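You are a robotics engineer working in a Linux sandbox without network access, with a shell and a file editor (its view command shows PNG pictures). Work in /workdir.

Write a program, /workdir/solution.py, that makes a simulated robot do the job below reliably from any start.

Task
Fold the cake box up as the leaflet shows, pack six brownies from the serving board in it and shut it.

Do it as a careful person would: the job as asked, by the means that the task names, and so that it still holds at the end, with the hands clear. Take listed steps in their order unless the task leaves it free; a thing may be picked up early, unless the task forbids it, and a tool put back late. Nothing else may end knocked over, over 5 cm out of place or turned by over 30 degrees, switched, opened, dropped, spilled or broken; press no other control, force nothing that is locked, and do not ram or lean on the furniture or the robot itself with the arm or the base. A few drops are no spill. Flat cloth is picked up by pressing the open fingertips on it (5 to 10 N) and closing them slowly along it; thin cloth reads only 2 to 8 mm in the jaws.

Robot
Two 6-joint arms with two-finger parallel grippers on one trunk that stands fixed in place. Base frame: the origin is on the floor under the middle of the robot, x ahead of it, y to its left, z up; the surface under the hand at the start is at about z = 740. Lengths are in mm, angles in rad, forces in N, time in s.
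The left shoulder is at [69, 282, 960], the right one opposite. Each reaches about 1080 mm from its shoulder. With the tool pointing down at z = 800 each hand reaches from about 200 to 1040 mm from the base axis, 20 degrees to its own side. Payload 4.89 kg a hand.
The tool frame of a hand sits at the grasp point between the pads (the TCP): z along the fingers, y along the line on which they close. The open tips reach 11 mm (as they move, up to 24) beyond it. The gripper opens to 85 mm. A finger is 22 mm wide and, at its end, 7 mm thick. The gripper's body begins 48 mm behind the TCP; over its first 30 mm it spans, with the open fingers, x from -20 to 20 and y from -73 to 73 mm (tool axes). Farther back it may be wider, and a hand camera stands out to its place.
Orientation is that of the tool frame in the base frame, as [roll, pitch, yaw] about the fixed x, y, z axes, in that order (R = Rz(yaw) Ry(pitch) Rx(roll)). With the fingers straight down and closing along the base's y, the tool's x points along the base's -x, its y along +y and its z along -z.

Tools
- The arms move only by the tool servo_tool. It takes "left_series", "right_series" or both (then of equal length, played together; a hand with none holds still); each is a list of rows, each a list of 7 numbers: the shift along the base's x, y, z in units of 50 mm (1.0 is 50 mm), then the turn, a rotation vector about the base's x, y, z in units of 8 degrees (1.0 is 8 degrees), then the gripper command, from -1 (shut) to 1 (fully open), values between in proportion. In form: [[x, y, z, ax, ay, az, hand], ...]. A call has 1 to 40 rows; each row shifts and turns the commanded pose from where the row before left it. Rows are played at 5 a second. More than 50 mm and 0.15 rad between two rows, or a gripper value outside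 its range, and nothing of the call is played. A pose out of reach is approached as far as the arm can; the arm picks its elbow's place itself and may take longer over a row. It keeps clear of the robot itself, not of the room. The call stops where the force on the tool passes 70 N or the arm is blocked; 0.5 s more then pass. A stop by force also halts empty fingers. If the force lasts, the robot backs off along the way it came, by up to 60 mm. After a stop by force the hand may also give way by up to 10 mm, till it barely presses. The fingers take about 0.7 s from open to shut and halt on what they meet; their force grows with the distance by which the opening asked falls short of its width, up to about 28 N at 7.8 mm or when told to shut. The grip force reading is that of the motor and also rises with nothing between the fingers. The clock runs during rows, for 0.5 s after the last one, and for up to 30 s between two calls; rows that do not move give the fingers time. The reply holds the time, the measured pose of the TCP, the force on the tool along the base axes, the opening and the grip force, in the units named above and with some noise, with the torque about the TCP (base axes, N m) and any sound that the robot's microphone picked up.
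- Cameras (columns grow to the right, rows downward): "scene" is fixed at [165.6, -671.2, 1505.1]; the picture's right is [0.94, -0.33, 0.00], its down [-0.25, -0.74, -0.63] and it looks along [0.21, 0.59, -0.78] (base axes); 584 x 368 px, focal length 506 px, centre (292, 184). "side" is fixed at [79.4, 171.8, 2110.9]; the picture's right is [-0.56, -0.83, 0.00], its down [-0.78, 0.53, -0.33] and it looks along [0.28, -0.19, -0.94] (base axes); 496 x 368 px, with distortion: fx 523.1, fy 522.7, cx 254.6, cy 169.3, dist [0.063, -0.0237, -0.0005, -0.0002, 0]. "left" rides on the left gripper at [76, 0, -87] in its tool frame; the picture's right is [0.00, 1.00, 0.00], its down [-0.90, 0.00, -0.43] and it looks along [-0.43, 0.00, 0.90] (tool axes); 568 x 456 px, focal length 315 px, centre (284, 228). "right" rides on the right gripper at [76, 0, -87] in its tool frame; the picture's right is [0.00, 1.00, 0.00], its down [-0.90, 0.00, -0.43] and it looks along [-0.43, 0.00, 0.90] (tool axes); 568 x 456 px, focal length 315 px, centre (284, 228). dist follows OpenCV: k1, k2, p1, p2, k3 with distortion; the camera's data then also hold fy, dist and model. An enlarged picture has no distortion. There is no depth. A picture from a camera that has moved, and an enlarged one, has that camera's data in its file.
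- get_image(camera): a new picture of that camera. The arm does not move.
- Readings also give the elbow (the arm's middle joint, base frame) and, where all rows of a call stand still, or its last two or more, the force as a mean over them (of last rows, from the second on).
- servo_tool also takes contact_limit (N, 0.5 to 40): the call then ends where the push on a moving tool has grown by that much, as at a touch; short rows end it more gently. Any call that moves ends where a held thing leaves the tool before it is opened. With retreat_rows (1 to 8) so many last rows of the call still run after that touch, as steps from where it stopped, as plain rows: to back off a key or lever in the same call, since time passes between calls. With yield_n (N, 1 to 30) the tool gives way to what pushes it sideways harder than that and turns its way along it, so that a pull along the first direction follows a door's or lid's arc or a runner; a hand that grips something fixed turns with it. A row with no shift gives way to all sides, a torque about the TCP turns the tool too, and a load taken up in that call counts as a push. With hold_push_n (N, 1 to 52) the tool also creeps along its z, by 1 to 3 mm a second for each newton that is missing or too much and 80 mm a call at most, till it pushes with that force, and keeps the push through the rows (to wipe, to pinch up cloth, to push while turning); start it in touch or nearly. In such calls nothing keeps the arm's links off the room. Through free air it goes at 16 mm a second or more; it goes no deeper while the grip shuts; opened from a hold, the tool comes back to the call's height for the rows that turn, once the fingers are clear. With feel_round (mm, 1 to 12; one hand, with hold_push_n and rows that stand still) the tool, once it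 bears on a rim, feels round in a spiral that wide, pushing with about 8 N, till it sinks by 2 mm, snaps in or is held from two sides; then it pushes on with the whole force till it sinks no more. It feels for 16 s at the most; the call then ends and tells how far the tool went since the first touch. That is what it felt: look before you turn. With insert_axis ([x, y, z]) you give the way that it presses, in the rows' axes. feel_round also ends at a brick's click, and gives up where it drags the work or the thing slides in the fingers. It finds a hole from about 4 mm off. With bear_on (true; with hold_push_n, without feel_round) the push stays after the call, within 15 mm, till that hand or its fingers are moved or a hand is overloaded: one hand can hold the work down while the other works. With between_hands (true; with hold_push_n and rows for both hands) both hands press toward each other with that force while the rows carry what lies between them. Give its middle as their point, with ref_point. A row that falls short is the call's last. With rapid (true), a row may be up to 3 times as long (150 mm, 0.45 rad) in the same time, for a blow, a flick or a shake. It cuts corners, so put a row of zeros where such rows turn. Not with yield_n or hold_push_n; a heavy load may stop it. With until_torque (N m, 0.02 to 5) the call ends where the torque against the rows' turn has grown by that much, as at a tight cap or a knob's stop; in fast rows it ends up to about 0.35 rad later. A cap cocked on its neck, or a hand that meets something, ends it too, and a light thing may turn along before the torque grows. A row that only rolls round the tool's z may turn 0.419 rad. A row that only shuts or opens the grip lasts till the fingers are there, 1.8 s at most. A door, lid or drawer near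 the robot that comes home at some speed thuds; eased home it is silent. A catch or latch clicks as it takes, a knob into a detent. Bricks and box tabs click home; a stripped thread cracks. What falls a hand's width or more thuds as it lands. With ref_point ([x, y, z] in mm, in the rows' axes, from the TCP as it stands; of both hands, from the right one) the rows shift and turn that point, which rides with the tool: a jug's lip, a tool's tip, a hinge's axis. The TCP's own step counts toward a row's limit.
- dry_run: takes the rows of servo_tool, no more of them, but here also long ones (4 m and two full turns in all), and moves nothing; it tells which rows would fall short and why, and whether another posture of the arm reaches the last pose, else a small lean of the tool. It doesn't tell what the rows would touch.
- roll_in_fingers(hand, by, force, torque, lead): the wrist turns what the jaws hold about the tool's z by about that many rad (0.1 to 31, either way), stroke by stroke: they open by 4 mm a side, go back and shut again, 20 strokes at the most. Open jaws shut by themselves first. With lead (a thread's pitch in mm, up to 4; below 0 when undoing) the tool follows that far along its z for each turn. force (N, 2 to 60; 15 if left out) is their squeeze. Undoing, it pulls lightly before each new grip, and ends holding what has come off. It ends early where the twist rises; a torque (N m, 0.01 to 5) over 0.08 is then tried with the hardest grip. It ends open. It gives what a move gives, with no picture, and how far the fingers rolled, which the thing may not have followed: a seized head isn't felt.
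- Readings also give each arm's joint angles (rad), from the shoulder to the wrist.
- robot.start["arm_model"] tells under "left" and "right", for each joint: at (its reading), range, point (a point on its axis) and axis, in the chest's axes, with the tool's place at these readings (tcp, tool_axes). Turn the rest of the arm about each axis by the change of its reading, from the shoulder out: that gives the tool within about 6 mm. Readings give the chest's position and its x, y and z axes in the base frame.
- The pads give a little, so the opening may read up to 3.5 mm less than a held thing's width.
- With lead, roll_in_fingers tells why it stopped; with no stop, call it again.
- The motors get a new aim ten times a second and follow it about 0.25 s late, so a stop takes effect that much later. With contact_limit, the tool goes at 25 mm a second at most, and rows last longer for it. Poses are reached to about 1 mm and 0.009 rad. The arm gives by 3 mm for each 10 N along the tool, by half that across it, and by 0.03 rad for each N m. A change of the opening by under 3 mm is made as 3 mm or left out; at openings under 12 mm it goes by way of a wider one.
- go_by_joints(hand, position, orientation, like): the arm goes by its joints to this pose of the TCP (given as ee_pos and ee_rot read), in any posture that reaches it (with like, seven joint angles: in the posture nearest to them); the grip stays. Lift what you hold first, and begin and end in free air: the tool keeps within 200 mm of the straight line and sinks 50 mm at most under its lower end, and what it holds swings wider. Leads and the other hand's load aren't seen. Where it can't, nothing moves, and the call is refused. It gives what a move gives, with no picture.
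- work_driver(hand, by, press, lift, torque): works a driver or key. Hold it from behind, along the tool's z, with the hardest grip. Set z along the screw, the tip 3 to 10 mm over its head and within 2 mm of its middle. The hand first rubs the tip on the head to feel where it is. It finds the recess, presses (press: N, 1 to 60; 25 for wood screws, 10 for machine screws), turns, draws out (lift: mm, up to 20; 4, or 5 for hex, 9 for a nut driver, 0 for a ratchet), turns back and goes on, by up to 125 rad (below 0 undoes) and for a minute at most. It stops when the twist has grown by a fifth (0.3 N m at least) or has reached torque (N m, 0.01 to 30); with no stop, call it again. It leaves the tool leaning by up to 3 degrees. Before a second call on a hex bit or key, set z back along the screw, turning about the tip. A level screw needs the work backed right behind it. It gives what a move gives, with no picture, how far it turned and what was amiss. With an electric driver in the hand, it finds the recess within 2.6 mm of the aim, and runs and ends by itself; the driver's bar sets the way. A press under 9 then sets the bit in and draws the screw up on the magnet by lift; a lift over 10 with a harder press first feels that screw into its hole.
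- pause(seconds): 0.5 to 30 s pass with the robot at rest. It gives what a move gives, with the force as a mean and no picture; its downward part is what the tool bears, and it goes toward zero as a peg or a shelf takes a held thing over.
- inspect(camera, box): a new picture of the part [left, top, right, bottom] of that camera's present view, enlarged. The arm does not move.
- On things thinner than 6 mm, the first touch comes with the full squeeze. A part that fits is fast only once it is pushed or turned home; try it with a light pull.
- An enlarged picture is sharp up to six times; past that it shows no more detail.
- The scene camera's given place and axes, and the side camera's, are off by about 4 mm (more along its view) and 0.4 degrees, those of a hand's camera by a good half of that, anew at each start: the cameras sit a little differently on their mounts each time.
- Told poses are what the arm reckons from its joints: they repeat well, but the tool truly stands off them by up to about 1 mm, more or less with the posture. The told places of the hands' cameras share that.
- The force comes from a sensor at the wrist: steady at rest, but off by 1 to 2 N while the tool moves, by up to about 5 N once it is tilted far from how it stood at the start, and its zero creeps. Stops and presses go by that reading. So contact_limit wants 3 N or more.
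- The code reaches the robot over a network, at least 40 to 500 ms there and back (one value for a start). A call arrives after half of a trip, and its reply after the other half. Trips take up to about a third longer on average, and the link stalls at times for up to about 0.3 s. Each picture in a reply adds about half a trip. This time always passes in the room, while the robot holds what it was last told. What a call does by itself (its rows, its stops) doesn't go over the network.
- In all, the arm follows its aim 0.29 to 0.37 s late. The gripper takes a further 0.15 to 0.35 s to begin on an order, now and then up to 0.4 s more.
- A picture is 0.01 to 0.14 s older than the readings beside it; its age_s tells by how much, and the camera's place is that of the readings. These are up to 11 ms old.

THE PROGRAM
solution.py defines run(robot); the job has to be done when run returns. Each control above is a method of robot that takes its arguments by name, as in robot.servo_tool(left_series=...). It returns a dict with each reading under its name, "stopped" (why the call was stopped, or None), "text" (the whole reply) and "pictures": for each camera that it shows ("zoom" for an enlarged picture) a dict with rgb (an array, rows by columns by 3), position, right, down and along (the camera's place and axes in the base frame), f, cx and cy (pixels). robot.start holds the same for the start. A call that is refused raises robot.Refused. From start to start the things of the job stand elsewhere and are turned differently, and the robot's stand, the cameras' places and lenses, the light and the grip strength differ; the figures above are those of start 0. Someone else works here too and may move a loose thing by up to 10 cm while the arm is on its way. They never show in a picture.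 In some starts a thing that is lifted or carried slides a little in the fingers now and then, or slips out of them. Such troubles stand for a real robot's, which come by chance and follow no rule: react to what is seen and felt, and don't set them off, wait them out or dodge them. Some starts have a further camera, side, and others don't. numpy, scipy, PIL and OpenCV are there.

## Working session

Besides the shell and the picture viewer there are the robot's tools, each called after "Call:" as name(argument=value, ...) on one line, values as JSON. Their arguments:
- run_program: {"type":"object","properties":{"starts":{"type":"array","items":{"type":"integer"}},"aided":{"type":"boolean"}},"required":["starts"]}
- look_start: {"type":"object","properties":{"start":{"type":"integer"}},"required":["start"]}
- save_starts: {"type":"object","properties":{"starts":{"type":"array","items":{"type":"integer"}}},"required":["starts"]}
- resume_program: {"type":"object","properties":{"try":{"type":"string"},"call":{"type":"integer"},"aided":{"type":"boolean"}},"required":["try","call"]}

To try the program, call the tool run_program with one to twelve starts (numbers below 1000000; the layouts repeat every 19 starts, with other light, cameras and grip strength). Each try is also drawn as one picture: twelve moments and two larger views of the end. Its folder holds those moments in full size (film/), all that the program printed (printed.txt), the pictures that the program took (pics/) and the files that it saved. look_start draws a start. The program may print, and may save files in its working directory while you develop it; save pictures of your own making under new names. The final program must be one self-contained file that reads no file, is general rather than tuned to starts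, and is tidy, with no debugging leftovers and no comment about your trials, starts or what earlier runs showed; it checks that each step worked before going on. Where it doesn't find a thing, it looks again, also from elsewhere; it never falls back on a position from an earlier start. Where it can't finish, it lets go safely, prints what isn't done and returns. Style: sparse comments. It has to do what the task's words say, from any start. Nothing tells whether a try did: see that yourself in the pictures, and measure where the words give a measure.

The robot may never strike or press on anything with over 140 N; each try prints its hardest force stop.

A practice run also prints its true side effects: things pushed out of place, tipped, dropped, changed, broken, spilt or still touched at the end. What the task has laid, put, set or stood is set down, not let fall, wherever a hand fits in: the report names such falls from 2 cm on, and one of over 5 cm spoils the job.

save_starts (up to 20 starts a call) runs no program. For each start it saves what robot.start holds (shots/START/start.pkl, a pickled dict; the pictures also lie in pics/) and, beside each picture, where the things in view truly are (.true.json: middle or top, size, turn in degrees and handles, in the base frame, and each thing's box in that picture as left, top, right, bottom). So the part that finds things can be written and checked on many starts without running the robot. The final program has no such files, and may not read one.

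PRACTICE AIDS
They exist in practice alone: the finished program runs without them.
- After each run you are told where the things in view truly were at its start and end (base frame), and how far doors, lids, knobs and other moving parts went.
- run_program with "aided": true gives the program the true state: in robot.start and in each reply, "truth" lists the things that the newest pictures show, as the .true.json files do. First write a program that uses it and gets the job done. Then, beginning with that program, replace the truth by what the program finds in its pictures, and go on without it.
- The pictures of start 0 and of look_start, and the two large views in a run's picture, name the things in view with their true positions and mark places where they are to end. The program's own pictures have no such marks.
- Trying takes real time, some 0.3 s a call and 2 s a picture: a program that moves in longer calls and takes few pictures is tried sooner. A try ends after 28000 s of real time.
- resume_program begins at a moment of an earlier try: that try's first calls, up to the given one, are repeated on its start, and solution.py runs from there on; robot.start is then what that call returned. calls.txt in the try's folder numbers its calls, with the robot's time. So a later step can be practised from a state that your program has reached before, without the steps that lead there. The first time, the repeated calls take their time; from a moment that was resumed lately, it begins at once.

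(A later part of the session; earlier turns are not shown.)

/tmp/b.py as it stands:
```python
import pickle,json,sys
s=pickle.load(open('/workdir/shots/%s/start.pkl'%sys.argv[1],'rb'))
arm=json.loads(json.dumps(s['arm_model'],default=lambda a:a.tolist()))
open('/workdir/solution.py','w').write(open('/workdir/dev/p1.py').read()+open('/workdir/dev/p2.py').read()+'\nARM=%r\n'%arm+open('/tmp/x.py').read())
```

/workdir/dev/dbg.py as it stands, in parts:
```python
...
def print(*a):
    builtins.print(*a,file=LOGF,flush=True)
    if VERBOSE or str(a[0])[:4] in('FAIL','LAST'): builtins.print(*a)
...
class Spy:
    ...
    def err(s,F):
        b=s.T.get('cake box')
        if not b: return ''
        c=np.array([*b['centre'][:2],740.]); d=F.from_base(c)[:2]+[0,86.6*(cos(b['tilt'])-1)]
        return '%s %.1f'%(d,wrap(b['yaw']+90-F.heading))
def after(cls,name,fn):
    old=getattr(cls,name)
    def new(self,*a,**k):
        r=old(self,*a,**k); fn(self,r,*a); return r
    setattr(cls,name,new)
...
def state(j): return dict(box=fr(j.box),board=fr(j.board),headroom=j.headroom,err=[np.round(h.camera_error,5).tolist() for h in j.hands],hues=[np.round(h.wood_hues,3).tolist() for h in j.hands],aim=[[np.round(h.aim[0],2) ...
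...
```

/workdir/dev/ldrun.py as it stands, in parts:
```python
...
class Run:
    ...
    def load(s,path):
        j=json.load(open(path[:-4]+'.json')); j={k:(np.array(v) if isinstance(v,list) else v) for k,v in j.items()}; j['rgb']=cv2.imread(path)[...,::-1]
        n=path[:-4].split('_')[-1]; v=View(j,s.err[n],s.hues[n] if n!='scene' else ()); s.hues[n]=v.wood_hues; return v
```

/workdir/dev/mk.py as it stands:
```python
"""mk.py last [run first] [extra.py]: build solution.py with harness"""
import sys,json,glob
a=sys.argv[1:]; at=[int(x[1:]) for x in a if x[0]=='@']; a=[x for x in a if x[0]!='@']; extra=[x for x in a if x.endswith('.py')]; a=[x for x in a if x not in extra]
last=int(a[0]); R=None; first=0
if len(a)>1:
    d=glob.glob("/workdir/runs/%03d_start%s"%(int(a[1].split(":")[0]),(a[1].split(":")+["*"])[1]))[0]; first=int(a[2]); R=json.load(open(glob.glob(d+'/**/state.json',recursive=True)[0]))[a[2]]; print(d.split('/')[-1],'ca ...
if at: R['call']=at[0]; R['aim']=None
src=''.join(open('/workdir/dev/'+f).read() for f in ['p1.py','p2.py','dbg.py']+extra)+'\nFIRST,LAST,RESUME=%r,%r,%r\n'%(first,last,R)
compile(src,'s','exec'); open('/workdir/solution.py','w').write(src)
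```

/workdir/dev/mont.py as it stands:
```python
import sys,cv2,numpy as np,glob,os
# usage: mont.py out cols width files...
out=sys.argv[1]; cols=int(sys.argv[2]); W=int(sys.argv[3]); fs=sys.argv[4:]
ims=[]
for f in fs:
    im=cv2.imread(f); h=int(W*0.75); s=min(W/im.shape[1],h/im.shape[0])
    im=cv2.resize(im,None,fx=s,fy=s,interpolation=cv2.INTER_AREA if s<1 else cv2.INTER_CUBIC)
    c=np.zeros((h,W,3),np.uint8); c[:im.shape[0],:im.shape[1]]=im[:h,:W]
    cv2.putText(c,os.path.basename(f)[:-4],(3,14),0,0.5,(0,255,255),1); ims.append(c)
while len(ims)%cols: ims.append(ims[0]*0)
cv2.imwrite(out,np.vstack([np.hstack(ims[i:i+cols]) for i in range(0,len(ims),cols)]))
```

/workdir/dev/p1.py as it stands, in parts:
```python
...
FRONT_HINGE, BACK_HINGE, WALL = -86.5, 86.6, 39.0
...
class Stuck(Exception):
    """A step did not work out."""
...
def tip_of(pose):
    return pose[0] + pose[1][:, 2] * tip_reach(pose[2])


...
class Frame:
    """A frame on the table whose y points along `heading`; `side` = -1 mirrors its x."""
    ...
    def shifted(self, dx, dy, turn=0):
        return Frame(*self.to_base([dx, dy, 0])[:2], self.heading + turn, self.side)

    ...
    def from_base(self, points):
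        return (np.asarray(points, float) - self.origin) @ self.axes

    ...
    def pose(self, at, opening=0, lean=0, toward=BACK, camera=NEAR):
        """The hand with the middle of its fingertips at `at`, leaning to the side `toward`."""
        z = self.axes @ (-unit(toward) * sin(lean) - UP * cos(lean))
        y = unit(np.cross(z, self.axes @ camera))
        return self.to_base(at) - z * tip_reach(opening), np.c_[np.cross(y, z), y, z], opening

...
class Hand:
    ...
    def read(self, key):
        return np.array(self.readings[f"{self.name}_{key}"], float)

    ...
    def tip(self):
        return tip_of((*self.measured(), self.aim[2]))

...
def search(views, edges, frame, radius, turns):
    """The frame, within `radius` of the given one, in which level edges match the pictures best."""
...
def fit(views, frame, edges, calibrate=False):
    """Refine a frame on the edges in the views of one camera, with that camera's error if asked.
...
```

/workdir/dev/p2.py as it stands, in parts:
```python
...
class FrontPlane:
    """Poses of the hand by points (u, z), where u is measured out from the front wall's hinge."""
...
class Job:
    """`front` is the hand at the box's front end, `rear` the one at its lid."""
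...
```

View /tmp/m.png

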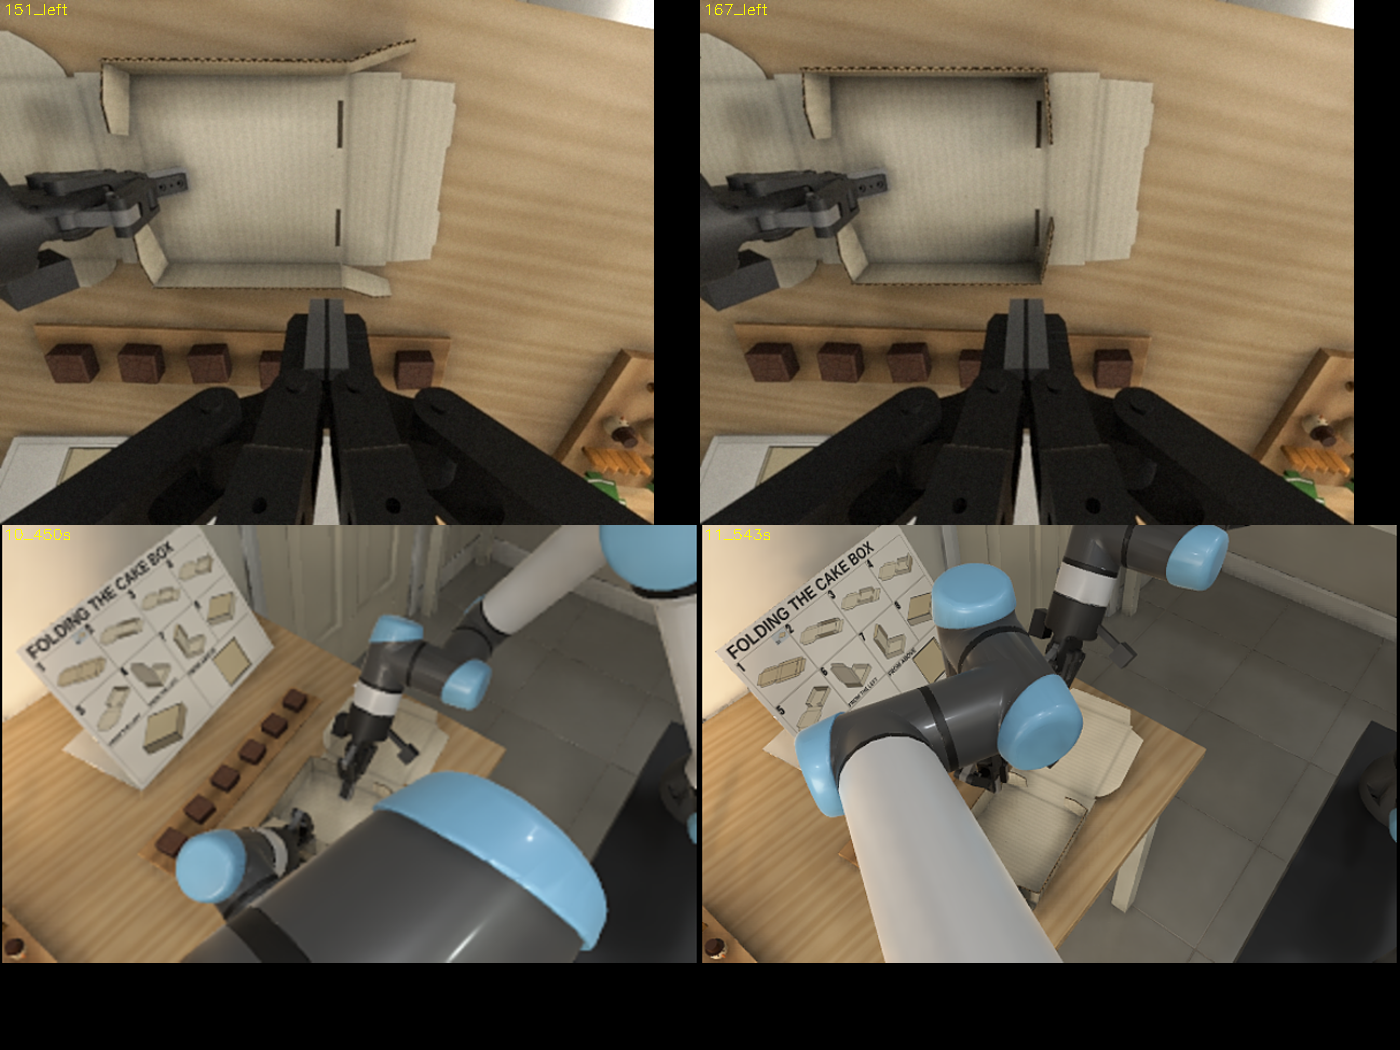

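```bash
cd /workdir && cat > dev/mkstate2.py <<'EOF'
"""mkstate2.py rundir step call picture edges x y heading"""
import sys
exec(open('/workdir/dev/ldrun.py').read())
d,step,call,pic,edges=sys.argv[1:6]; r=Run(d)
start=pickle.load(open('/workdir/shots/%s/start.pkl'%d.split('start')[-1],'rb'))
E=eval(edges); box=Frame(*map(float,sys.argv[6:9]),r.box.side)
for p in pic.split(','):
    box=fit([r.V[p]],search([r.V[p]],E,box,30,range(-6,7,3))[1],E)[0]; print(p,np.round(box.origin,2).tolist(),box.heading)
print({k:(np.round(e[:3],2).tolist(),np.round(np.degrees(e[3:]),2).tolist()) for k,e in r.err.items()})
fr=lambda F:[float(F.origin[0]),float(F.origin[1]),float(F.heading),int(F.side)]
S=dict(box=fr(box),board=fr(box.shifted(-194,0)),headroom=70 if int(step)<5 else 170,err=[r.err[n].tolist() for n in('left','right')],hues=[np.round(r.hues[n],3).tolist() for n in('left','right')],aim=None,call=int(call),arm=start['arm_model'])
json.dump({step:S},open(d+'/state.json','w'),default=lambda a:a.tolist())
EOF
ls shots/308 2>&1 | head -2
```

```text
ls: cannot access 'shots/308': No such file or directory
```

Call:
save_starts(starts=[308])

```text
shots/308: start.pkl, pics/000_scene.true.json, pics/000_right.true.json, pics/000_left.true.json, pics/000_side.true.json
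```

```bash
cd /workdir && python dev/mkstate2.py runs/150_start308 3 133 151_left,167_left "np.r_[FRONT,SLOTS,FRONT_WALL]" 537 4 -81 && cat > /tmp/e1.py <<'EOF'

VERBOSE=True
def _log(h,r,*poses):
    j=JOB[0]; spy=h.robot
    if h is not j.front: return
    spy.get_image(camera='side'); spy.get_image(camera=j.rear.name)
    T=spy.T; g=lambda n:T.get('cake box '+n,{}).get('now',np.nan)
    print(spy.n,'tip',j.box.from_base(h.tip())[1:]-[FRONT_HINGE,0],'w%.0f/%.0f'%(h.read('gripper_width'),h.aim[2]),'F',h.read('contact_force')@j.box.axes,'fw%.0f top%.0f in%.0f'%(g('front wall'),g('wall top'),g('inner wall')),'ears %.0f %.0f'%(g('left front ear'),g('right front ear')),'sides %.0f %.0f'%(g('left side'),g('right side')),spy.err(j.box))
JOB=[]
after(Hand,'play',_log)
after(Job,'__init__',lambda j,r,*a:JOB.append(j))
EOF
python dev/mk.py 3 150:308 3 /tmp/e1.py
```

```text
151_left [540.06, -30.68, 740.0] -81.25644304814944
167_left [541.26, -30.71, 740.0] -81.04426750616649
{'left': ([0.22, -0.22, 2.57], [-0.13, 0.0, 0.0]), 'right': ([2.67, -1.0, -0.92], [-0.03, -0.26, -0.15]), 'scene': ([0.0, 0.0, 0.0], [0.0, 0.0, 0.0])}
150_start308 call 133Traceback (most recent call last):
  File "/workdir/dev/mk.py", line 8, in <module>
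    src=''.join(open('/workdir/dev/'+f).read() for f in ['p1.py','p2.py','dbg.py']+extra)+'\nFIRST,LAST,RESUME=%r,%r,%r\n'%(first,last,R)
        ~~~~~~~^^^^^^^^^^^^^^^^^^^^^^^^^^^^^^^^^^^^^^^^^^^^^^^^^^^^^^^^^^^^^^^^^^^^^^^^^^
  File "/workdir/dev/mk.py", line 8, in <genexpr>
    src=''.join(open('/workdir/dev/'+f).read() for f in ['p1.py','p2.py','dbg.py']+extra)+'\nFIRST,LAST,RESUME=%r,%r,%r\n'%(first,last,R)
                ~~~~^^^^^^^^^^^^^^^^^^^
FileNotFoundError: [Errno 2] No such file or directory: '/workdir/dev//tmp/e1.py'
```

```bash
cd /workdir && cp /tmp/e1.py dev/e_roll.py && python dev/mk.py 3 150:308 3 e_roll.py
```

```text
150_start308 call 133
```

Call:
resume_program(try="150_start308", call=133, aided=true)

```text
start 308: the program ran to its end; ended at 446 s after 102 calls; force stops 0; side effects: none; picture: runs/152_start308/film.png
truly, at the start (base frame, mm): cake box middle [506.0, -78.0, 741.0], turned 174.0 degrees; brownie middle [724.0, 91.0, 759.0], turned -87.0 degrees; cake box inside top [506.0, -79.0, 743.0], turned 174.0 degrees; brownie middle [760.0, -195.0, 759.0], turned -81.0 degrees; brownie middle [735.0, 20.0, 759.0], turned -82.0 degrees; brownie middle [713.0, 162.0, 759.0], turned -80.0 degrees; brownie middle [738.0, -52.0, 759.0], turned -78.0 degrees; brownie middle [749.0, -124.0, 759.0], turned -85.0 degrees; snowman head middle [753.0, 413.0, 767.0], turned -90.0 degrees; cake box left back ear middle [596.0, -192.0, 741.0], turned to 0.0 degrees (shut 90.0, open 0.0); cake box left lid wing middle [577.0, -295.0, 741.0], turned to 0.0 degrees (shut 90.0, open 0.0); snowman body middle [753.0, 463.0, 766.0], turned -90.0 degrees; wafer roll middle [695.0, 485.0, 762.0], turned 0.0 degrees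; cake box back wall middle [496.0, -183.0, 741.0], turned to -0.0 degrees (shut 90.0, open 0.0); cake box left side middle [607.0, -87.0, 741.0], turned to 0.0 degrees (shut 90.0, open 0.0); cake box lid middle [486.0, -284.0, 741.0], turned to 0.0 degrees (shut 90.0, open 0.0)
truly, at the end (base frame, mm): cake box middle [541.0, -31.0, 741.0], turned -171.0 degrees; cake box inside top [542.0, -33.0, 743.0], turned -171.0 degrees; brownie middle [760.0, -195.0, 759.0], turned -81.0 degrees; brownie middle [735.0, 20.0, 759.0], turned -82.0 degrees; brownie middle [713.0, 162.0, 759.0], turned -80.0 degrees; brownie middle [738.0, -52.0, 759.0], turned -78.0 degrees; brownie middle [749.0, -124.0, 759.0], turned -85.0 degrees; cake box back wall middle [558.0, -136.0, 742.0], turned to 0.0 degrees (shut 90.0, open 0.0); cake box right back ear middle [496.0, -126.0, 761.0], turned to 80.2 degrees (shut 90.0, open 0.0); cake box left back ear middle [614.0, -108.0, 761.0], turned to 79.1 degrees (shut 90.0, open 0.0); cake box wall top middle [528.0, 52.0, 781.0], turned to 89.1 degrees (shut 90.0, open 0.0); cake box inner wall middle [529.0, 48.0, 761.0], turned to 89.9 degrees (shut 90.0, open 0.0); cake box front wall middle [527.0, 55.0, 761.0], turned to 89.2 degrees (shut 90.0, open 0.0); cake box right side middle [460.0, -44.0, 761.0], turned to 88.9 degrees (shut 90.0, open 0.0); cake box left front ear middle [585.0, 61.0, 761.0], turned to 89.5 degrees (shut 90.0, open 0.0); cake box left side middle [622.0, -18.0, 761.0], turned to 88.9 degrees (shut 90.0, open 0.0)
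truly, parts that move: cake box left back ear turns from 90 (shut) to 0 (open) degrees: 0 at the start, -44 to 154.6 on the way, 79.1 at the end; cake box left lid wing turns from 90 (shut) to 0 (open) degrees: 0 at the start, 0 to 0 on the way, 0 at the end; cake box back wall turns from 90 (shut) to 0 (open) degrees: -0 at the start, -0.2 to 0.6 on the way, 0 at the end; cake box left side turns from 90 (shut) to 0 (open) degrees: 0 at the start, 0 to 150.8 on the way, 88.9 at the end; cake box lid turns from 90 (shut) to 0 (open) degrees: 0 at the start, -0.4 to 0.2 on the way, -0.4 at the end; cake box lid flap turns from 90 (shut) to 0 (open) degrees: 0 at the start, 0 to 0 on the way, -0 at the end; cake box right lid wing turns from 90 (shut) to 0 (open) degrees: 0 at the start, 0 to 0 on the way, 0 at the end; cake box right back ear turns from 90 (shut) to 0 (open) degrees: 0 at the start, -38.8 to 156.1 on the way, 80.2 at the end
1.3] fw41 top1 in-1 ears 79 83 sides 88 87 [-1.7  0.6] 0.0
168 tip [-37.9   7. ] w3/0 F [ 2.6 -5.6  8.4] fw7 top83 in1 ears 79 83 sides 88 87 [-1.7  0.6] 0.0
171 tip [-36.5  11.6] w3/0 F [  3.  -13.4  12.8] fw11 top109 in8 ears 79 83 sides 88 87 [-1.7  0.6] 0.0
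174 tip [-24.3  33.9] w3/0 F [ 1.3 -2.  -1.4] fw49 top49 in2 ears 80 84 sides 88 87 [-1.7  0.6] 0.0
177 tip [-23.4  37.9] w50/50 F [ 0.3 -1.4  0.4] fw28 top55 in3 ears 79 84 sides 88 87 [-1.7  0.6] 0.0
180 tip [-22.5 100.6] w64/64 F [ 0.1 -0.2  0. ] fw28 top55 in3 ears 79 84 sides 82 86 [-1.7  0.6] 0.0
183 tip [-47.4  84.6] w84/84 F [1.8 0.6 1.2] fw28 top55 in3 ears 79 84 sides 82 86 [-1.7  0.6] 0.0
186 tip [25.6 66.9] w85/84 F [ 1.8 -4.5 -2.7] fw91 top54 in3 ears 97 94 sides 82 86 [-1.7  0.6] 0.0
189 tip [13.6 50.7] w43/42 F [ 2.3 -5.5  0.1] fw92 top54 in3 ears 99 104 sides 82 86 [-1.7  0.6] 0.0
192 tip [12.7 44.6] w34/33 F [ 1.2 -5.1  2.4] fw92 top54 in3 ears 99 105 sides 82 86 [-1.7  0.6] 0.0
195 tip [13.1 39.2] w30/29 F [ 1.3 -7.   7.6] fw92 top65 in12 ears 103 108 sides 82 86 [-1.7  0.6] 0.0
198 tip [13.9 36. ] w30/27 F [  4.4 -10.1  19.1] fw92 top61 in36 ears 101 106 sides 82 86 [-1.7  0.6] 0.0
201 tip [13.9 24.2] w27/25 F [ 0.7 -9.6  8.4] fw91 top75 in57 ears 95 95 sides 82 86 [-1.5  1.5] 0.0
204 tip [13.5 15.1] w32/31 F [ 0.7 -6.1  6. ] fw91 top87 in57 ears 94 94 sides 82 86 [-1.5  1.5] 0.0
207 tip [ 8.2 13.4] w32/30 F [-0.  -6.   3.6] fw91 top88 in68 ears 90 91 sides 82 86 [-1.5  1.5] 0.0
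210 tip [ 6.8 14. ] w28/25 F [-1.  -5.9  3.7] fw91 top82 in78 ears 93 93 sides 82 86 [-1.5  1.5] 0.0
213 tip [ 4.5 14.6] w24/20 F [-0.3 -4.6  5. ] fw91 top73 in94 ears 92 92 sides 82 86 [-1.5  1.5] 0.0
216 tip [ 1.8 15.6] w18/15 F [-1.9 -5.1  5.1] fw91 top69 in108 ears 91 91 sides 82 86 [-1.5  1.5] 0.0
219 tip [ 0.9 16.1] w16/10 F [ 0.7 -1.6  4.4] fw91 top70 in110 ears 90 90 sides 82 86 [-1.5  1.5] 0.0
   220 heard: click, click
222 tip [ 7.6 20.5] w30/30 F [ 0.5 -0.6  0.3] fw89 top80 in99 ears 90 90 sides 82 86 [-1.7  0.6] 0.0
225 tip [ 7.1 71.7] w30/30 F [ 0.8  0.1 -0.3] fw89 top80 in99 ears 90 90 sides 82 86 [-1.7  0.6] 0.0
228 tip [ 8.5 71.7] w0/0 F [0.3 0.1 0.5] fw89 top80 in99 ears 90 90 sides 82 86 [-1.7  0.6] 0.0
231 tip [ 9.4 42. ] w0/0 F [-0.5 -0.   2.2] fw89 top89 in90 ears 90 90 sides 82 86 [-1.7  0.6] 0.0
234 tip [ 4.1 89.3] w0/0 F [ 0.2 -0.6  0.1] fw89 top89 in90 ears 90 90 sides 89 89 [-1.7  0.6] 0.0
LAST 3 rolling the front wall call 235 t446 fw=89 inw=90 Lbe=79 Lfe=90 Rbe=80 Rs=89 wtop=89
```

```bash
cd /workdir && head -16 $(find runs/152_start308 -name log.txt); python dev/mont.py /tmp/m.png 2 700 runs/150_start308/film/08_286s.png runs/150_start308/film/09_360s.png runs/150_start308/film/10_450s.png runs/150_start308/film/11_543s.png
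cat > /tmp/x.py <<'EOF'

def run(robot):
    np.set_printoptions(precision=1,suppress=True,linewidth=200)
    print(robot.start['text'][:1500])
    T={}
    for c in ('side','scene','left','right'):
        T.update({t['name']:t for t in robot.get_image(camera=c)['truth']})
    print(T['cake box']['centre'],T['cake box']['yaw'],T['cake box'].get('tilt'),{k[9:]:round(v['now']) for k,v in T.items() if 'now' in v})
EOF
python /tmp/b.py 308
```

```text
137 tip [-100.9    5.1] w0/0 F [-0.1 -0.7  0.5] fw-0 top-0 in-0 ears 79 83 sides 88 87 [-0.8 -0.6] 0.0
140 tip [-100.9    0.3] w0/0 F [ 0.7 -0.9  1.1] fw-0 top-0 in-0 ears 79 83 sides 88 87 [-0.8 -0.6] 0.0
143 tip [-100.7    2.8] w0/0 F [ 0.9 -0.7  0.7] fw-0 top-0 in-0 ears 79 83 sides 88 87 [-0.8 -0.6] 0.0
147 tip [-100.8    1.5] w0/0 F [ 0.4 -0.5  1.1] fw1 top13 in1 ears 79 83 sides 88 87 [-0.7  0.4] 0.0
150 tip [-78.4  28.3] w0/0 F [ 1.  -7.1  3.3] fw4 top34 in13 ears 79 83 sides 88 87 [-1.7  0.6] 0.0
153 tip [-105.2   69.8] w0/0 F [ 0.7 -0.  -0.2] fw0 top15 in3 ears 79 83 sides 88 87 [-1.7  0.6] 0.0
156 tip [-59.8  40.2] w84/84 F [2.  1.3 1.5] fw0 top15 in3 ears 79 83 sides 88 87 [-1.7  0.6] 0.0
159 tip [-4.6 46.5] w85/84 F [ 2.6 -5.5 -0.1] fw25 top16 in4 ears 79 83 sides 88 87 [-1.7  0.6] 0.0
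162 tip [-21.8  32. ] w20/20 F [ 0.5  0.1 -1.2] fw40 top15 in4 ears 79 83 sides 88 87 [-1.7  0.6] 0.0
165 tip [-27.2  25.6] w3/0 F [ 3.  -0.6  1.3] fw41 top1 in-1 ears 79 83 sides 88 87 [-1.7  0.6] 0.0
168 tip [-37.9   7. ] w3/0 F [ 2.6 -5.6  8.4] fw7 top83 in1 ears 79 83 sides 88 87 [-1.7  0.6] 0.0
171 tip [-36.5  11.6] w3/0 F [  3.  -13.4  12.8] fw11 top109 in8 ears 79 83 sides 88 87 [-1.7  0.6] 0.0
174 tip [-24.3  33.9] w3/0 F [ 1.3 -2.  -1.4] fw49 top49 in2 ears 80 84 sides 88 87 [-1.7  0.6] 0.0
177 tip [-23.4  37.9] w50/50 F [ 0.3 -1.4  0.4] fw28 top55 in3 ears 79 84 sides 88 87 [-1.7  0.6] 0.0
180 tip [-22.5 100.6] w64/64 F [ 0.1 -0.2  0. ] fw28 top55 in3 ears 79 84 sides 82 86 [-1.7  0.6] 0.0
183 tip [-47.4  84.6] w84/84 F [1.8 0.6 1.2] fw28 top55 in3 ears 79 84 sides 82 86 [-1.7  0.6] 0.0
```

View /tmp/m.png

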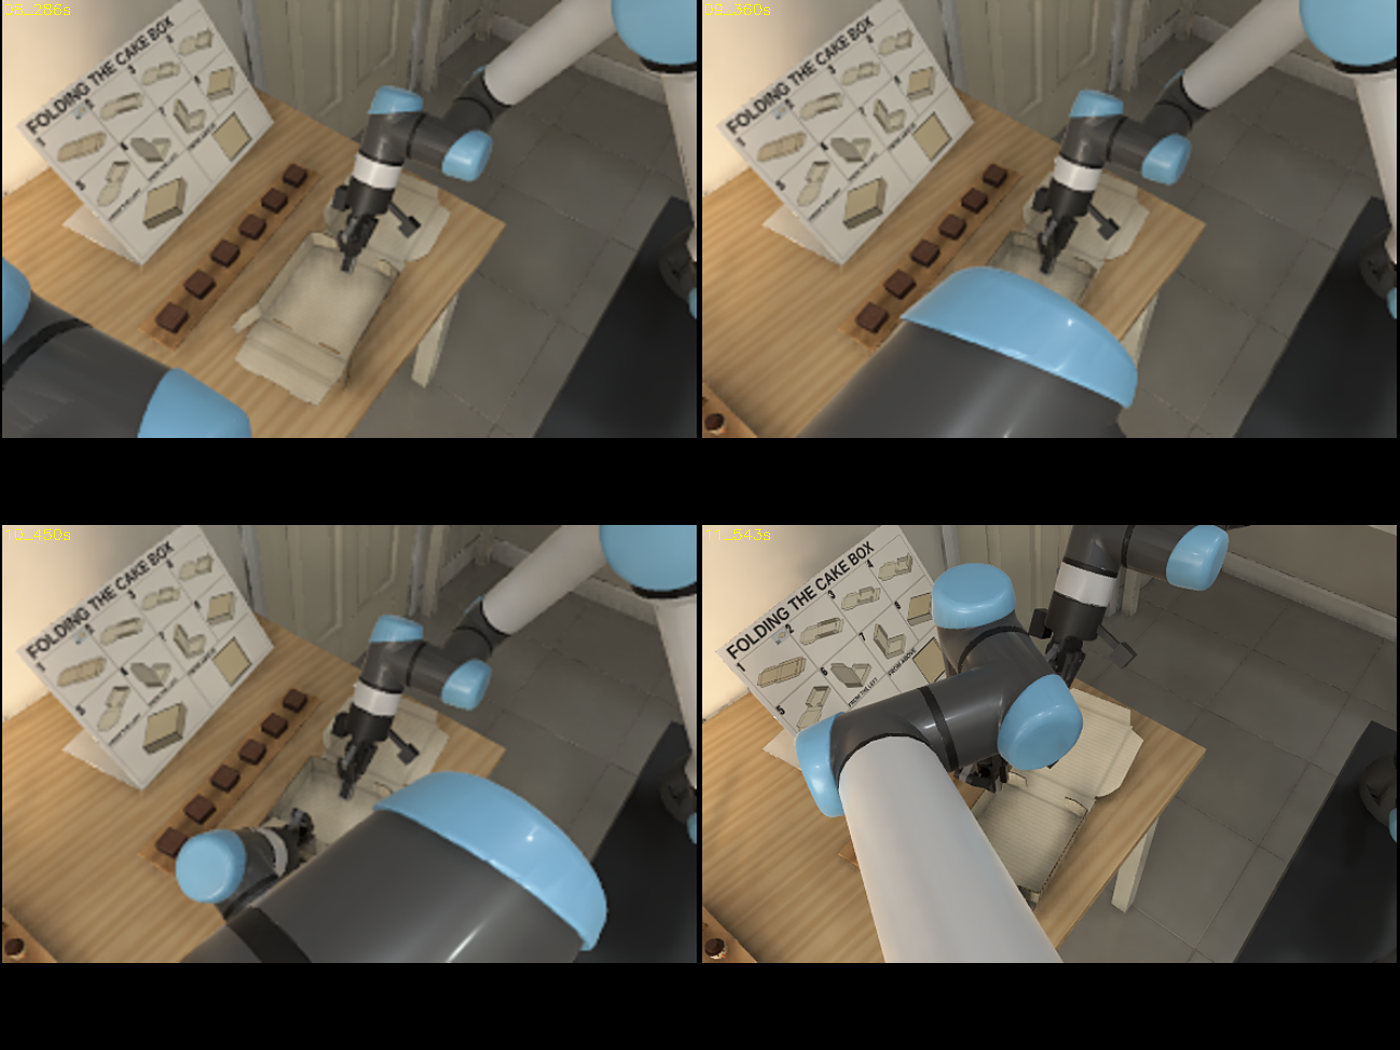

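Call:
resume_program(try="150_start308", call=149, aided=true)

```text
start 308: the program ran to its end; ended at 389 s after 4 calls; force stops 0; side effects: brownie box is still touched; picture: runs/153_start308/film.png
truly, at the start (base frame, mm): cake box middle [506.0, -78.0, 741.0], turned 174.0 degrees; brownie middle [724.0, 91.0, 759.0], turned -87.0 degrees; cake box inside top [506.0, -79.0, 743.0], turned 174.0 degrees; brownie middle [760.0, -195.0, 759.0], turned -81.0 degrees; brownie middle [735.0, 20.0, 759.0], turned -82.0 degrees; brownie middle [713.0, 162.0, 759.0], turned -80.0 degrees; brownie middle [738.0, -52.0, 759.0], turned -78.0 degrees; brownie middle [749.0, -124.0, 759.0], turned -85.0 degrees; snowman head middle [753.0, 413.0, 767.0], turned -90.0 degrees; cake box left back ear middle [596.0, -192.0, 741.0], turned to 0.0 degrees (shut 90.0, open 0.0); cake box left lid wing middle [577.0, -295.0, 741.0], turned to 0.0 degrees (shut 90.0, open 0.0); snowman body middle [753.0, 463.0, 766.0], turned -90.0 degrees; wafer roll middle [695.0, 485.0, 762.0], turned 0.0 degrees; cake box back wall middle [496.0, -183.0, 741.0], turned to -0.0 degrees (shut 90.0, open 0.0); cake box left side middle [607.0, -87.0, 741.0], turned to 0.0 degrees (shut 90.0, open 0.0); cake box lid middle [486.0, -284.0, 741.0], turned to 0.0 degrees (shut 90.0, open 0.0)
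truly, at the end (base frame, mm): cake box middle [543.0, -31.0, 741.0], turned -171.0 degrees; brownie middle [724.0, 91.0, 759.0], turned -87.0 degrees; cake box inside top [543.0, -33.0, 743.0], turned -171.0 degrees; brownie middle [760.0, -195.0, 759.0], turned -81.0 degrees; brownie middle [735.0, 20.0, 759.0], turned -82.0 degrees; brownie middle [713.0, 162.0, 759.0], turned -80.0 degrees; brownie middle [738.0, -52.0, 759.0], turned -78.0 degrees; brownie middle [749.0, -124.0, 759.0], turned -85.0 degrees; cake box back wall middle [560.0, -136.0, 741.0], turned to 0.6 degrees (shut 90.0, open 0.0); cake box right back ear middle [496.0, -126.0, 762.0], turned to 80.3 degrees (shut 90.0, open 0.0); cake box left back ear middle [618.0, -107.0, 764.0], turned to 79.2 degrees (shut 90.0, open 0.0); cake box inner wall middle [523.0, 91.0, 785.0], turned to 4.4 degrees (shut 90.0, open 0.0); cake box wall top middle [523.0, 89.0, 763.0], turned to 53.8 degrees (shut 90.0, open 0.0); cake box right side middle [461.0, -44.0, 761.0], turned to 85.7 degrees (shut 90.0, open 0.0); cake box left side middle [626.0, -18.0, 761.0], turned to 82.0 degrees (shut 90.0, open 0.0); cake box front wall middle [526.0, 72.0, 751.0], turned to 27.3 degrees (shut 90.0, open 0.0)
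truly, parts that move: cake box left back ear turns from 90 (shut) to 0 (open) degrees: 0 at the start, 0 to 79.2 on the way, 79.2 at the end; cake box left lid wing turns from 90 (shut) to 0 (open) degrees: 0 at the start, 0 to 0 on the way, 0 at the end; cake box back wall turns from 90 (shut) to 0 (open) degrees: -0 at the start, -0 to 0.6 on the way, 0.6 at the end; cake box left side turns from 90 (shut) to 0 (open) degrees: 0 at the start, 0 to 87.7 on the way, 82 at the end; cake box lid turns from 90 (shut) to 0 (open) degrees: 0 at the start, -0.4 to 0 on the way, -0.4 at the end; cake box right back ear turns from 90 (shut) to 0 (open) degrees: 80.3 at the start, 80.3 to 80.3 on the way, 80.3 at the end; cake box right side turns from 90 (shut) to 0 (open) degrees: 86.8 at the start, 85.7 to 86.8 on the way, 85.7 at the end; cake box right front ear turns from 90 (shut) to 0 (open) degrees: 83.4 at the start, 83.4 to 83.5 on the way, 83.5 at the end
time: 389.0
left_ee_pos: [525.0, 77.1, 858.2]
left_ee_rot: [3.14, 0.005, -2.986]
left_contact_force: [-0.3, 0.9, 0.0]
left_moment: [-0.14, -0.05, 0.01]
left_gripper_width: 64.4
left_grasp_force: 0.1
left_joint angles: [0.403, 0.393, 0.0, 1.88, 2.274, 1.574, 0.559]
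left_elbow: [207.0, 350.0, 1352.9]
right_ee_pos: [552.6, -96.3, 763.1]
right_ee_rot: [2.55, 0.007, -2.984]
right_contact_force: [1.0, -2.7, 40.4]
right_still pressing with: 40
right_moment: [0.1, 0.23, 0.13]
right_gripper_width: 0.0
right_grasp_force: 26.3
right_joint angles: [0.108, 0.604, 0.0, 2.035, 2.615, 0.979, -0.059]
right_elbow: [299.2, -387.1, 1310.0]
left joints allow a turn about the tool's z of: [3.491, -2.443]
chest position: [-0.5, -0.1, 959.9]
chest axes: [[1.0, 0.0, 0.0007], [0.0, 1.0, 0.0], [-0.0007, 0.0, 1.0]]
[543.0, -31.0, 741.0] -171.0 0 {'back wall': 1, 'right back ear': 80, 'left back ear': 79, 'inner wall': 4, 'wall top': 54, 'right side': 86, 'left side': 82, 'front wall': 27}
```

Call:
resume_program(try="150_start308", call=163, aided=true)

```text
start 308: the program ran to its end; ended at 428 s after 4 calls; force stops 0; side effects: brownie box is still touched; brownie box inner is still touched; picture: runs/154_start308/film.png
truly, at the start (base frame, mm): cake box middle [506.0, -78.0, 741.0], turned 174.0 degrees; brownie middle [724.0, 91.0, 759.0], turned -87.0 degrees; cake box inside top [506.0, -79.0, 743.0], turned 174.0 degrees; brownie middle [760.0, -195.0, 759.0], turned -81.0 degrees; brownie middle [735.0, 20.0, 759.0], turned -82.0 degrees; brownie middle [713.0, 162.0, 759.0], turned -80.0 degrees; brownie middle [738.0, -52.0, 759.0], turned -78.0 degrees; brownie middle [749.0, -124.0, 759.0], turned -85.0 degrees; snowman head middle [753.0, 413.0, 767.0], turned -90.0 degrees; cake box left back ear middle [596.0, -192.0, 741.0], turned to 0.0 degrees (shut 90.0, open 0.0); cake box left lid wing middle [577.0, -295.0, 741.0], turned to 0.0 degrees (shut 90.0, open 0.0); snowman body middle [753.0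, 463.0, 766.0], turned -90.0 degrees; wafer roll middle [695.0, 485.0, 762.0], turned 0.0 degrees; cake box back wall middle [496.0, -183.0, 741.0], turned to -0.0 degrees (shut 90.0, open 0.0); cake box left side middle [607.0, -87.0, 741.0], turned to 0.0 degrees (shut 90.0, open 0.0); cake box lid middle [486.0, -284.0, 741.0], turned to 0.0 degrees (shut 90.0, open 0.0)
truly, at the end (base frame, mm): cake box middle [543.0, -31.0, 741.0], turned -171.0 degrees; brownie middle [724.0, 91.0, 759.0], turned -87.0 degrees; cake box inside top [543.0, -33.0, 743.0], turned -171.0 degrees; brownie middle [760.0, -195.0, 759.0], turned -81.0 degrees; brownie middle [735.0, 20.0, 759.0], turned -82.0 degrees; brownie middle [713.0, 162.0, 759.0], turned -80.0 degrees; brownie middle [738.0, -52.0, 759.0], turned -78.0 degrees; brownie middle [749.0, -124.0, 759.0], turned -85.0 degrees; cake box wall top middle [529.0, 54.0, 782.0], turned to 67.2 degrees (shut 90.0, open 0.0); cake box inner wall middle [532.0, 40.0, 768.0], turned to 80.4 degrees (shut 90.0, open 0.0); cake box front wall middle [529.0, 56.0, 761.0], turned to 86.2 degrees (shut 90.0, open 0.0); cake box back wall middle [560.0, -136.0, 741.0], turned to 0.5 degrees (shut 90.0, open 0.0); cake box right front ear middle [472.0, 42.0, 762.0], turned to 89.1 degrees (shut 90.0, open 0.0); cake box right back ear middle [497.0, -127.0, 762.0], turned to 80.2 degrees (shut 90.0, open 0.0); cake box left back ear middle [616.0, -108.0, 761.0], turned to 79.1 degrees (shut 90.0, open 0.0); cake box right side middle [462.0, -44.0, 761.0], turned to 87.7 degrees (shut 90.0, open 0.0)
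truly, parts that move: cake box left back ear turns from 90 (shut) to 0 (open) degrees: 0 at the start, 0 to 79.2 on the way, 79.1 at the end; cake box left lid wing turns from 90 (shut) to 0 (open) degrees: 0 at the start, 0 to 0 on the way, 0 at the end; cake box back wall turns from 90 (shut) to 0 (open) degrees: -0 at the start, -0 to 0.6 on the way, 0.5 at the end; cake box left side turns from 90 (shut) to 0 (open) degrees: 0 at the start, 0 to 82 on the way, 82 at the end; cake box lid turns from 90 (shut) to 0 (open) degrees: 0 at the start, 0 to 0 on the way, 0 at the end; cake box right back ear turns from 90 (shut) to 0 (open) degrees: 80.3 at the start, 80.2 to 80.3 on the way, 80.2 at the end; cake box inner wall turns from 90 (shut) to 0 (open) degrees: 4.4 at the start, 4.4 to 122.3 on the way, 80.4 at the end; cake box wall top turns from 90 (shut) to 0 (open) degrees: 53.8 at the start, 27.4 to 89.7 on the way, 67.2 at the end
time: 427.2
left_ee_pos: [529.1, 47.4, 782.8]
left_ee_rot: [3.133, 0.001, -2.983]
left_contact_force: [0.7, -0.6, 1.2]
left_mean force: [0.56, -0.51, 1.12]
left_moment: [-0.15, -0.05, 0.03]
left_gripper_width: 30.4
left_grasp_force: 0.4
left_joint angles: [0.449, 0.564, 0.0, 1.857, 2.417, 1.578, 0.607]
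left_elbow: [261.0, 314.9, 1319.0]
right_ee_pos: [552.7, -96.6, 763.1]
right_ee_rot: [2.55, 0.009, -2.984]
right_contact_force: [1.2, -3.0, 40.7]
right_mean force: [1.34, -3.23, 40.56]
right_still pressing with: 40
right_moment: [0.08, 0.23, 0.12]
right_gripper_width: 0.0
right_grasp_force: 25.8
right_joint angles: [0.108, 0.604, 0.0, 2.035, 2.615, 0.981, -0.059]
right_elbow: [298.9, -387.0, 1309.9]
left joints allow a turn about the tool's z of: [3.665, -2.443]
chest position: [-0.7, 0.0, 960.2]
chest axes: [[1.0, 0.0, 0.0007], [0.0, 1.0, 0.0], [-0.0007, 0.0, 1.0]]
[543.0, -31.0, 741.0] -171.0 0 {'wall top': 67, 'inner wall': 80, 'front wall': 86, 'back wall': 0, 'right front ear': 89, 'left front ear': 89, 'right back ear': 80, 'left back ear': 79, 'right side': 88}
```

```bash
cd /workdir && cat > dev/e_roll2.py <<'EOF'

VERBOSE=True
PICS=%s
def _log(h,r,*poses):
    j=JOB[0]; spy=h.robot
    if h is not j.front: return
    if PICS: spy.get_image(camera='side'); spy.get_image(camera=j.rear.name)
    T=spy.T; g=lambda n:T.get('cake box '+n,{}).get('now',np.nan)
    print(spy.n,'tip',j.box.from_base(h.tip())[1:]-[FRONT_HINGE,0],'w%%.0f/%%.0f'%%(h.read('gripper_width'),h.aim[2]),'F',h.read('contact_force')@j.box.axes,'fw%%.0f top%%.0f in%%.0f'%%(g('front wall'),g('wall top'),g('inner wall')))
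    if spy.n>(205 if PICS else 168): raise Stuck('enough')
JOB=[]
after(Hand,'play',_log)
after(Job,'__init__',lambda j,r,*a:JOB.append(j))
def _crease(j): j.front.aim=FrontPlane(j.box).pose(25,100,0,64)
Job.crease_front=_crease
EOF
python - <<'EOF'
s=open('/workdir/dev/e_roll2.py').read()
open('/workdir/dev/e_a.py','w').write(s%'False'); open('/workdir/dev/e_b.py','w').write(s%'True')
EOF
python dev/mk.py 3 150:308 3 e_a.py @149
```

```text
150_start308 call 133
```

Call:
resume_program(try="150_start308", call=149, aided=true)

```text
start 308: the program ran to its end; ended at 438 s after 20 calls; force stops 0; side effects: none; picture: runs/155_start308/film.png
truly, at the start (base frame, mm): cake box middle [506.0, -78.0, 741.0], turned 174.0 degrees; brownie middle [724.0, 91.0, 759.0], turned -87.0 degrees; cake box inside top [506.0, -79.0, 743.0], turned 174.0 degrees; brownie middle [760.0, -195.0, 759.0], turned -81.0 degrees; brownie middle [735.0, 20.0, 759.0], turned -82.0 degrees; brownie middle [713.0, 162.0, 759.0], turned -80.0 degrees; brownie middle [738.0, -52.0, 759.0], turned -78.0 degrees; brownie middle [749.0, -124.0, 759.0], turned -85.0 degrees; snowman head middle [753.0, 413.0, 767.0], turned -90.0 degrees; cake box left back ear middle [596.0, -192.0, 741.0], turned to 0.0 degrees (shut 90.0, open 0.0); cake box left lid wing middle [577.0, -295.0, 741.0], turned to 0.0 degrees (shut 90.0, open 0.0); snowman body middle [753.0, 463.0, 766.0], turned -90.0 degrees; wafer roll middle [695.0, 485.0, 762.0], turned 0.0 degrees; cake box back wall middle [496.0, -183.0, 741.0], turned to -0.0 degrees (shut 90.0, open 0.0); cake box left side middle [607.0, -87.0, 741.0], turned to 0.0 degrees (shut 90.0, open 0.0); cake box lid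 middle [486.0, -284.0, 741.0], turned to 0.0 degrees (shut 90.0, open 0.0)
truly, at the end (base frame, mm): cake box middle [541.0, -30.0, 741.0], turned -171.0 degrees; brownie middle [724.0, 91.0, 759.0], turned -87.0 degrees; cake box inside top [541.0, -32.0, 743.0], turned -171.0 degrees; brownie middle [760.0, -195.0, 759.0], turned -81.0 degrees; brownie middle [735.0, 20.0, 759.0], turned -82.0 degrees; brownie middle [713.0, 162.0, 759.0], turned -80.0 degrees; brownie middle [738.0, -52.0, 759.0], turned -78.0 degrees; brownie middle [749.0, -124.0, 759.0], turned -85.0 degrees; cake box back wall middle [558.0, -135.0, 742.0], turned to 0.1 degrees (shut 90.0, open 0.0); cake box right back ear middle [495.0, -126.0, 761.0], turned to 80.2 degrees (shut 90.0, open 0.0); cake box left back ear middle [614.0, -107.0, 761.0], turned to 79.1 degrees (shut 90.0, open 0.0); cake box wall top middle [528.0, 52.0, 781.0], turned to 83.4 degrees (shut 90.0, open 0.0); cake box inner wall middle [528.0, 48.0, 762.0], turned to 95.5 degrees (shut 90.0, open 0.0); cake box front wall middle [527.0, 55.0, 761.0], turned to 89.3 degrees (shut 90.0, open 0.0); cake box right side middle [460.0, -43.0, 761.0], turned to 88.5 degrees (shut 90.0, open 0.0); cake box right front ear middle [471.0, 43.0, 762.0], turned to 89.5 degrees (shut 90.0, open 0.0)
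truly, parts that move: cake box left back ear turns from 90 (shut) to 0 (open) degrees: 0 at the start, 0 to 79.2 on the way, 79.1 at the end; cake box left lid wing turns from 90 (shut) to 0 (open) degrees: 0 at the start, 0 to 0 on the way, 0 at the end; cake box back wall turns from 90 (shut) to 0 (open) degrees: -0 at the start, -0 to 0.6 on the way, 0.1 at the end; cake box left side turns from 90 (shut) to 0 (open) degrees: 0 at the start, 0 to 88.6 on the way, 88.6 at the end; cake box lid turns from 90 (shut) to 0 (open) degrees: 0 at the start, 0 to 0 on the way, 0 at the end; cake box right back ear turns from 90 (shut) to 0 (open) degrees: 80.3 at the start, 80.2 to 80.3 on the way, 80.2 at the end; cake box inner wall turns from 90 (shut) to 0 (open) degrees: 4.4 at the start, 4.4 to 109.7 on the way, 95.5 at the end; cake box wall top turns from 90 (shut) to 0 (open) degrees: 53.8 at the start, 52.9 to 98.4 on the way, 83.4 at the end
151 tip [-47.4  84.3] w85/84 F [1.1 0.3 1.2] fw27 top54 in4
152 tip [25.2 67.4] w85/84 F [ 1.9 -1.9 -1.5] fw91 top53 in4
153 tip [13.2 50.9] w43/42 F [ 2.7 -5.   0.4] fw92 top53 in4
154 tip [12.2 44.9] w33/33 F [ 2.7 -5.3  4.5] fw92 top53 in4
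  STOP 155 stopped in row 6 (left hand): the held thing left the tool; the commanded pose is now the measured one
155 tip [15.  36.7] w39/29 F [ 1.8 -0.8  2.2] fw91 top68 in9
156 tip [12.5 31.6] w27/27 F [1.5 0.6 6.9] fw91 top87 in16
157 tip [12.  24.3] w25/25 F [ 0.3 -2.4  8.8] fw91 top98 in32
158 tip [12.4 14.7] w32/31 F [-0.2 -0.5  4.2] fw91 top98 in45
159 tip [ 8.  14.7] w32/30 F [1.3 1.  7. ] fw91 top98 in55
160 tip [ 6.5 14.7] w29/25 F [0.3 4.2 6.4] fw90 top88 in71
161 tip [ 3.6 15.6] w23/20 F [-0.7  2.1  6.7] fw91 top73 in94
162 tip [ 0.5 16.1] w18/15 F [0.4 0.6 6.5] fw90 top69 in109
163 tip [-0.1 16.1] w16/10 F [-0.3  7.1  3.2] fw90 top70 in110
   164 heard: click, click
164 tip [ 3.4 20. ] w29/30 F [ 0.2 -0.4  0.6] fw89 top80 in98
165 tip [ 3.9 70.9] w29/30 F [ 0.3 -0.1  0.1] fw89 top80 in98
166 tip [ 5.2 70.7] w0/0 F [ 0.2 -0.8  0.2] fw89 top80 in98
167 tip [ 5.6 42.5] w0/0 F [-0.  -0.3  3. ] fw89 top83 in96
168 tip [ 4.9 89.9] w0/0 F [ 0.3  0.1 -0.1] fw89 top83 in96
LAST 3 rolling the front wall call 169 t438 fw=89 inw=96 Lbe=79 Rbe=80 Rfe=90 Rs=88 wtop=83
```

```bash
cd /workdir && cat > /tmp/x.py <<'EOF'

def run(robot):
    np.set_printoptions(precision=1,suppress=True,linewidth=200)
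    S=robot.start; box=Frame(541.26,-30.71,-81.044,-1)
    print(S.get('stopped'),re.findall('heard.*',S['text']),S['left_gripper_width'],S['left_grasp_force'],S['left_contact_force'])
    tip=tip_of((np.array(S['left_ee_pos']),Rotation.from_euler('xyz',S['left_ee_rot']).as_matrix(),S['left_gripper_width']))
    print(box.from_base(tip)[1:]-[FRONT_HINGE,0])
    T={}
    for c in ('side','right'):
        T.update({t['name']:t for t in robot.get_image(camera=c)['truth']})
    print({k[9:]:round(v['now']) for k,v in T.items() if 'now' in v})
EOF
python /tmp/b.py 308
```

```text
(no output)
```

Call:
resume_program(try="150_start308", call=154, aided=true)

```text
start 308: the program ran to its end; ended at 404 s after 2 calls; force stops 0; side effects: brownie box is still touched; brownie box front is still touched; brownie box inner is still touched; picture: runs/156_start308/film.png
truly, at the start (base frame, mm): cake box middle [506.0, -78.0, 741.0], turned 174.0 degrees; brownie middle [724.0, 91.0, 759.0], turned -87.0 degrees; cake box inside top [506.0, -79.0, 743.0], turned 174.0 degrees; brownie middle [760.0, -195.0, 759.0], turned -81.0 degrees; brownie middle [735.0, 20.0, 759.0], turned -82.0 degrees; brownie middle [713.0, 162.0, 759.0], turned -80.0 degrees; brownie middle [738.0, -52.0, 759.0], turned -78.0 degrees; brownie middle [749.0, -124.0, 759.0], turned -85.0 degrees; snowman head middle [753.0, 413.0, 767.0], turned -90.0 degrees; cake box left back ear middle [596.0, -192.0, 741.0], turned to 0.0 degrees (shut 90.0, open 0.0); cake box left lid wing middle [577.0, -295.0, 741.0], turned to 0.0 degrees (shut 90.0, open 0.0); snowman body middle [753.0, 463.0, 766.0], turned -90.0 degrees; wafer roll middle [695.0, 485.0, 762.0],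 turned 0.0 degrees; cake box back wall middle [496.0, -183.0, 741.0], turned to -0.0 degrees (shut 90.0, open 0.0); cake box left side middle [607.0, -87.0, 741.0], turned to 0.0 degrees (shut 90.0, open 0.0); cake box lid middle [486.0, -284.0, 741.0], turned to 0.0 degrees (shut 90.0, open 0.0)
truly, at the end (base frame, mm): cake box middle [543.0, -31.0, 741.0], turned -171.0 degrees; brownie middle [724.0, 91.0, 759.0], turned -87.0 degrees; cake box inside top [543.0, -33.0, 743.0], turned -171.0 degrees; brownie middle [760.0, -195.0, 759.0], turned -81.0 degrees; brownie middle [735.0, 20.0, 759.0], turned -82.0 degrees; brownie middle [713.0, 162.0, 759.0], turned -80.0 degrees; brownie middle [738.0, -52.0, 759.0], turned -78.0 degrees; brownie middle [749.0, -124.0, 759.0], turned -85.0 degrees; cake box wall top middle [530.0, 50.0, 782.0], turned to 63.8 degrees (shut 90.0, open 0.0); cake box inner wall middle [533.0, 28.0, 787.0], turned to 13.7 degrees (shut 90.0, open 0.0); cake box front wall middle [529.0, 54.0, 761.0], turned to 91.9 degrees (shut 90.0, open 0.0); cake box back wall middle [560.0, -136.0, 741.0], turned to 0.5 degrees (shut 90.0, open 0.0); cake box right back ear middle [496.0, -127.0, 763.0], turned to 80.3 degrees (shut 90.0, open 0.0); cake box left back ear middle [618.0, -108.0, 763.0], turned to 79.2 degrees (shut 90.0, open 0.0); cake box left front ear middle [591.0, 55.0, 764.0], turned to 103.1 degrees (shut 90.0, open 0.0); cake box right front ear middle [471.0, 33.0, 763.0], turned to 109.6 degrees (shut 90.0, open 0.0)
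truly, parts that move: cake box left back ear turns from 90 (shut) to 0 (open) degrees: 0 at the start, 0 to 79.2 on the way, 79.2 at the end; cake box left lid wing turns from 90 (shut) to 0 (open) degrees: 0 at the start, 0 to 0 on the way, 0 at the end; cake box back wall turns from 90 (shut) to 0 (open) degrees: -0 at the start, -0 to 0.6 on the way, 0.5 at the end; cake box left side turns from 90 (shut) to 0 (open) degrees: 0 at the start, 0 to 82 on the way, 82 at the end; cake box lid turns from 90 (shut) to 0 (open) degrees: 0 at the start, 0 to 0 on the way, 0 at the end; cake box right back ear turns from 90 (shut) to 0 (open) degrees: 80.3 at the start, 80.3 to 80.3 on the way, 80.3 at the end; cake box inner wall turns from 90 (shut) to 0 (open) degrees: 4.4 at the start, 4.4 to 14 on the way, 13.7 at the end; cake box wall top turns from 90 (shut) to 0 (open) degrees: 53.8 at the start, 52.9 to 63.8 on the way, 63.8 at the end
None [] 28.9 1.7 [-3.0, 7.4, 8.9]
[12.5 39.1]
{'wall top': 64, 'inner wall': 14, 'front wall': 92, 'back wall': 0, 'right back ear': 80, 'left back ear': 79, 'left front ear': 103, 'right front ear': 110}
```

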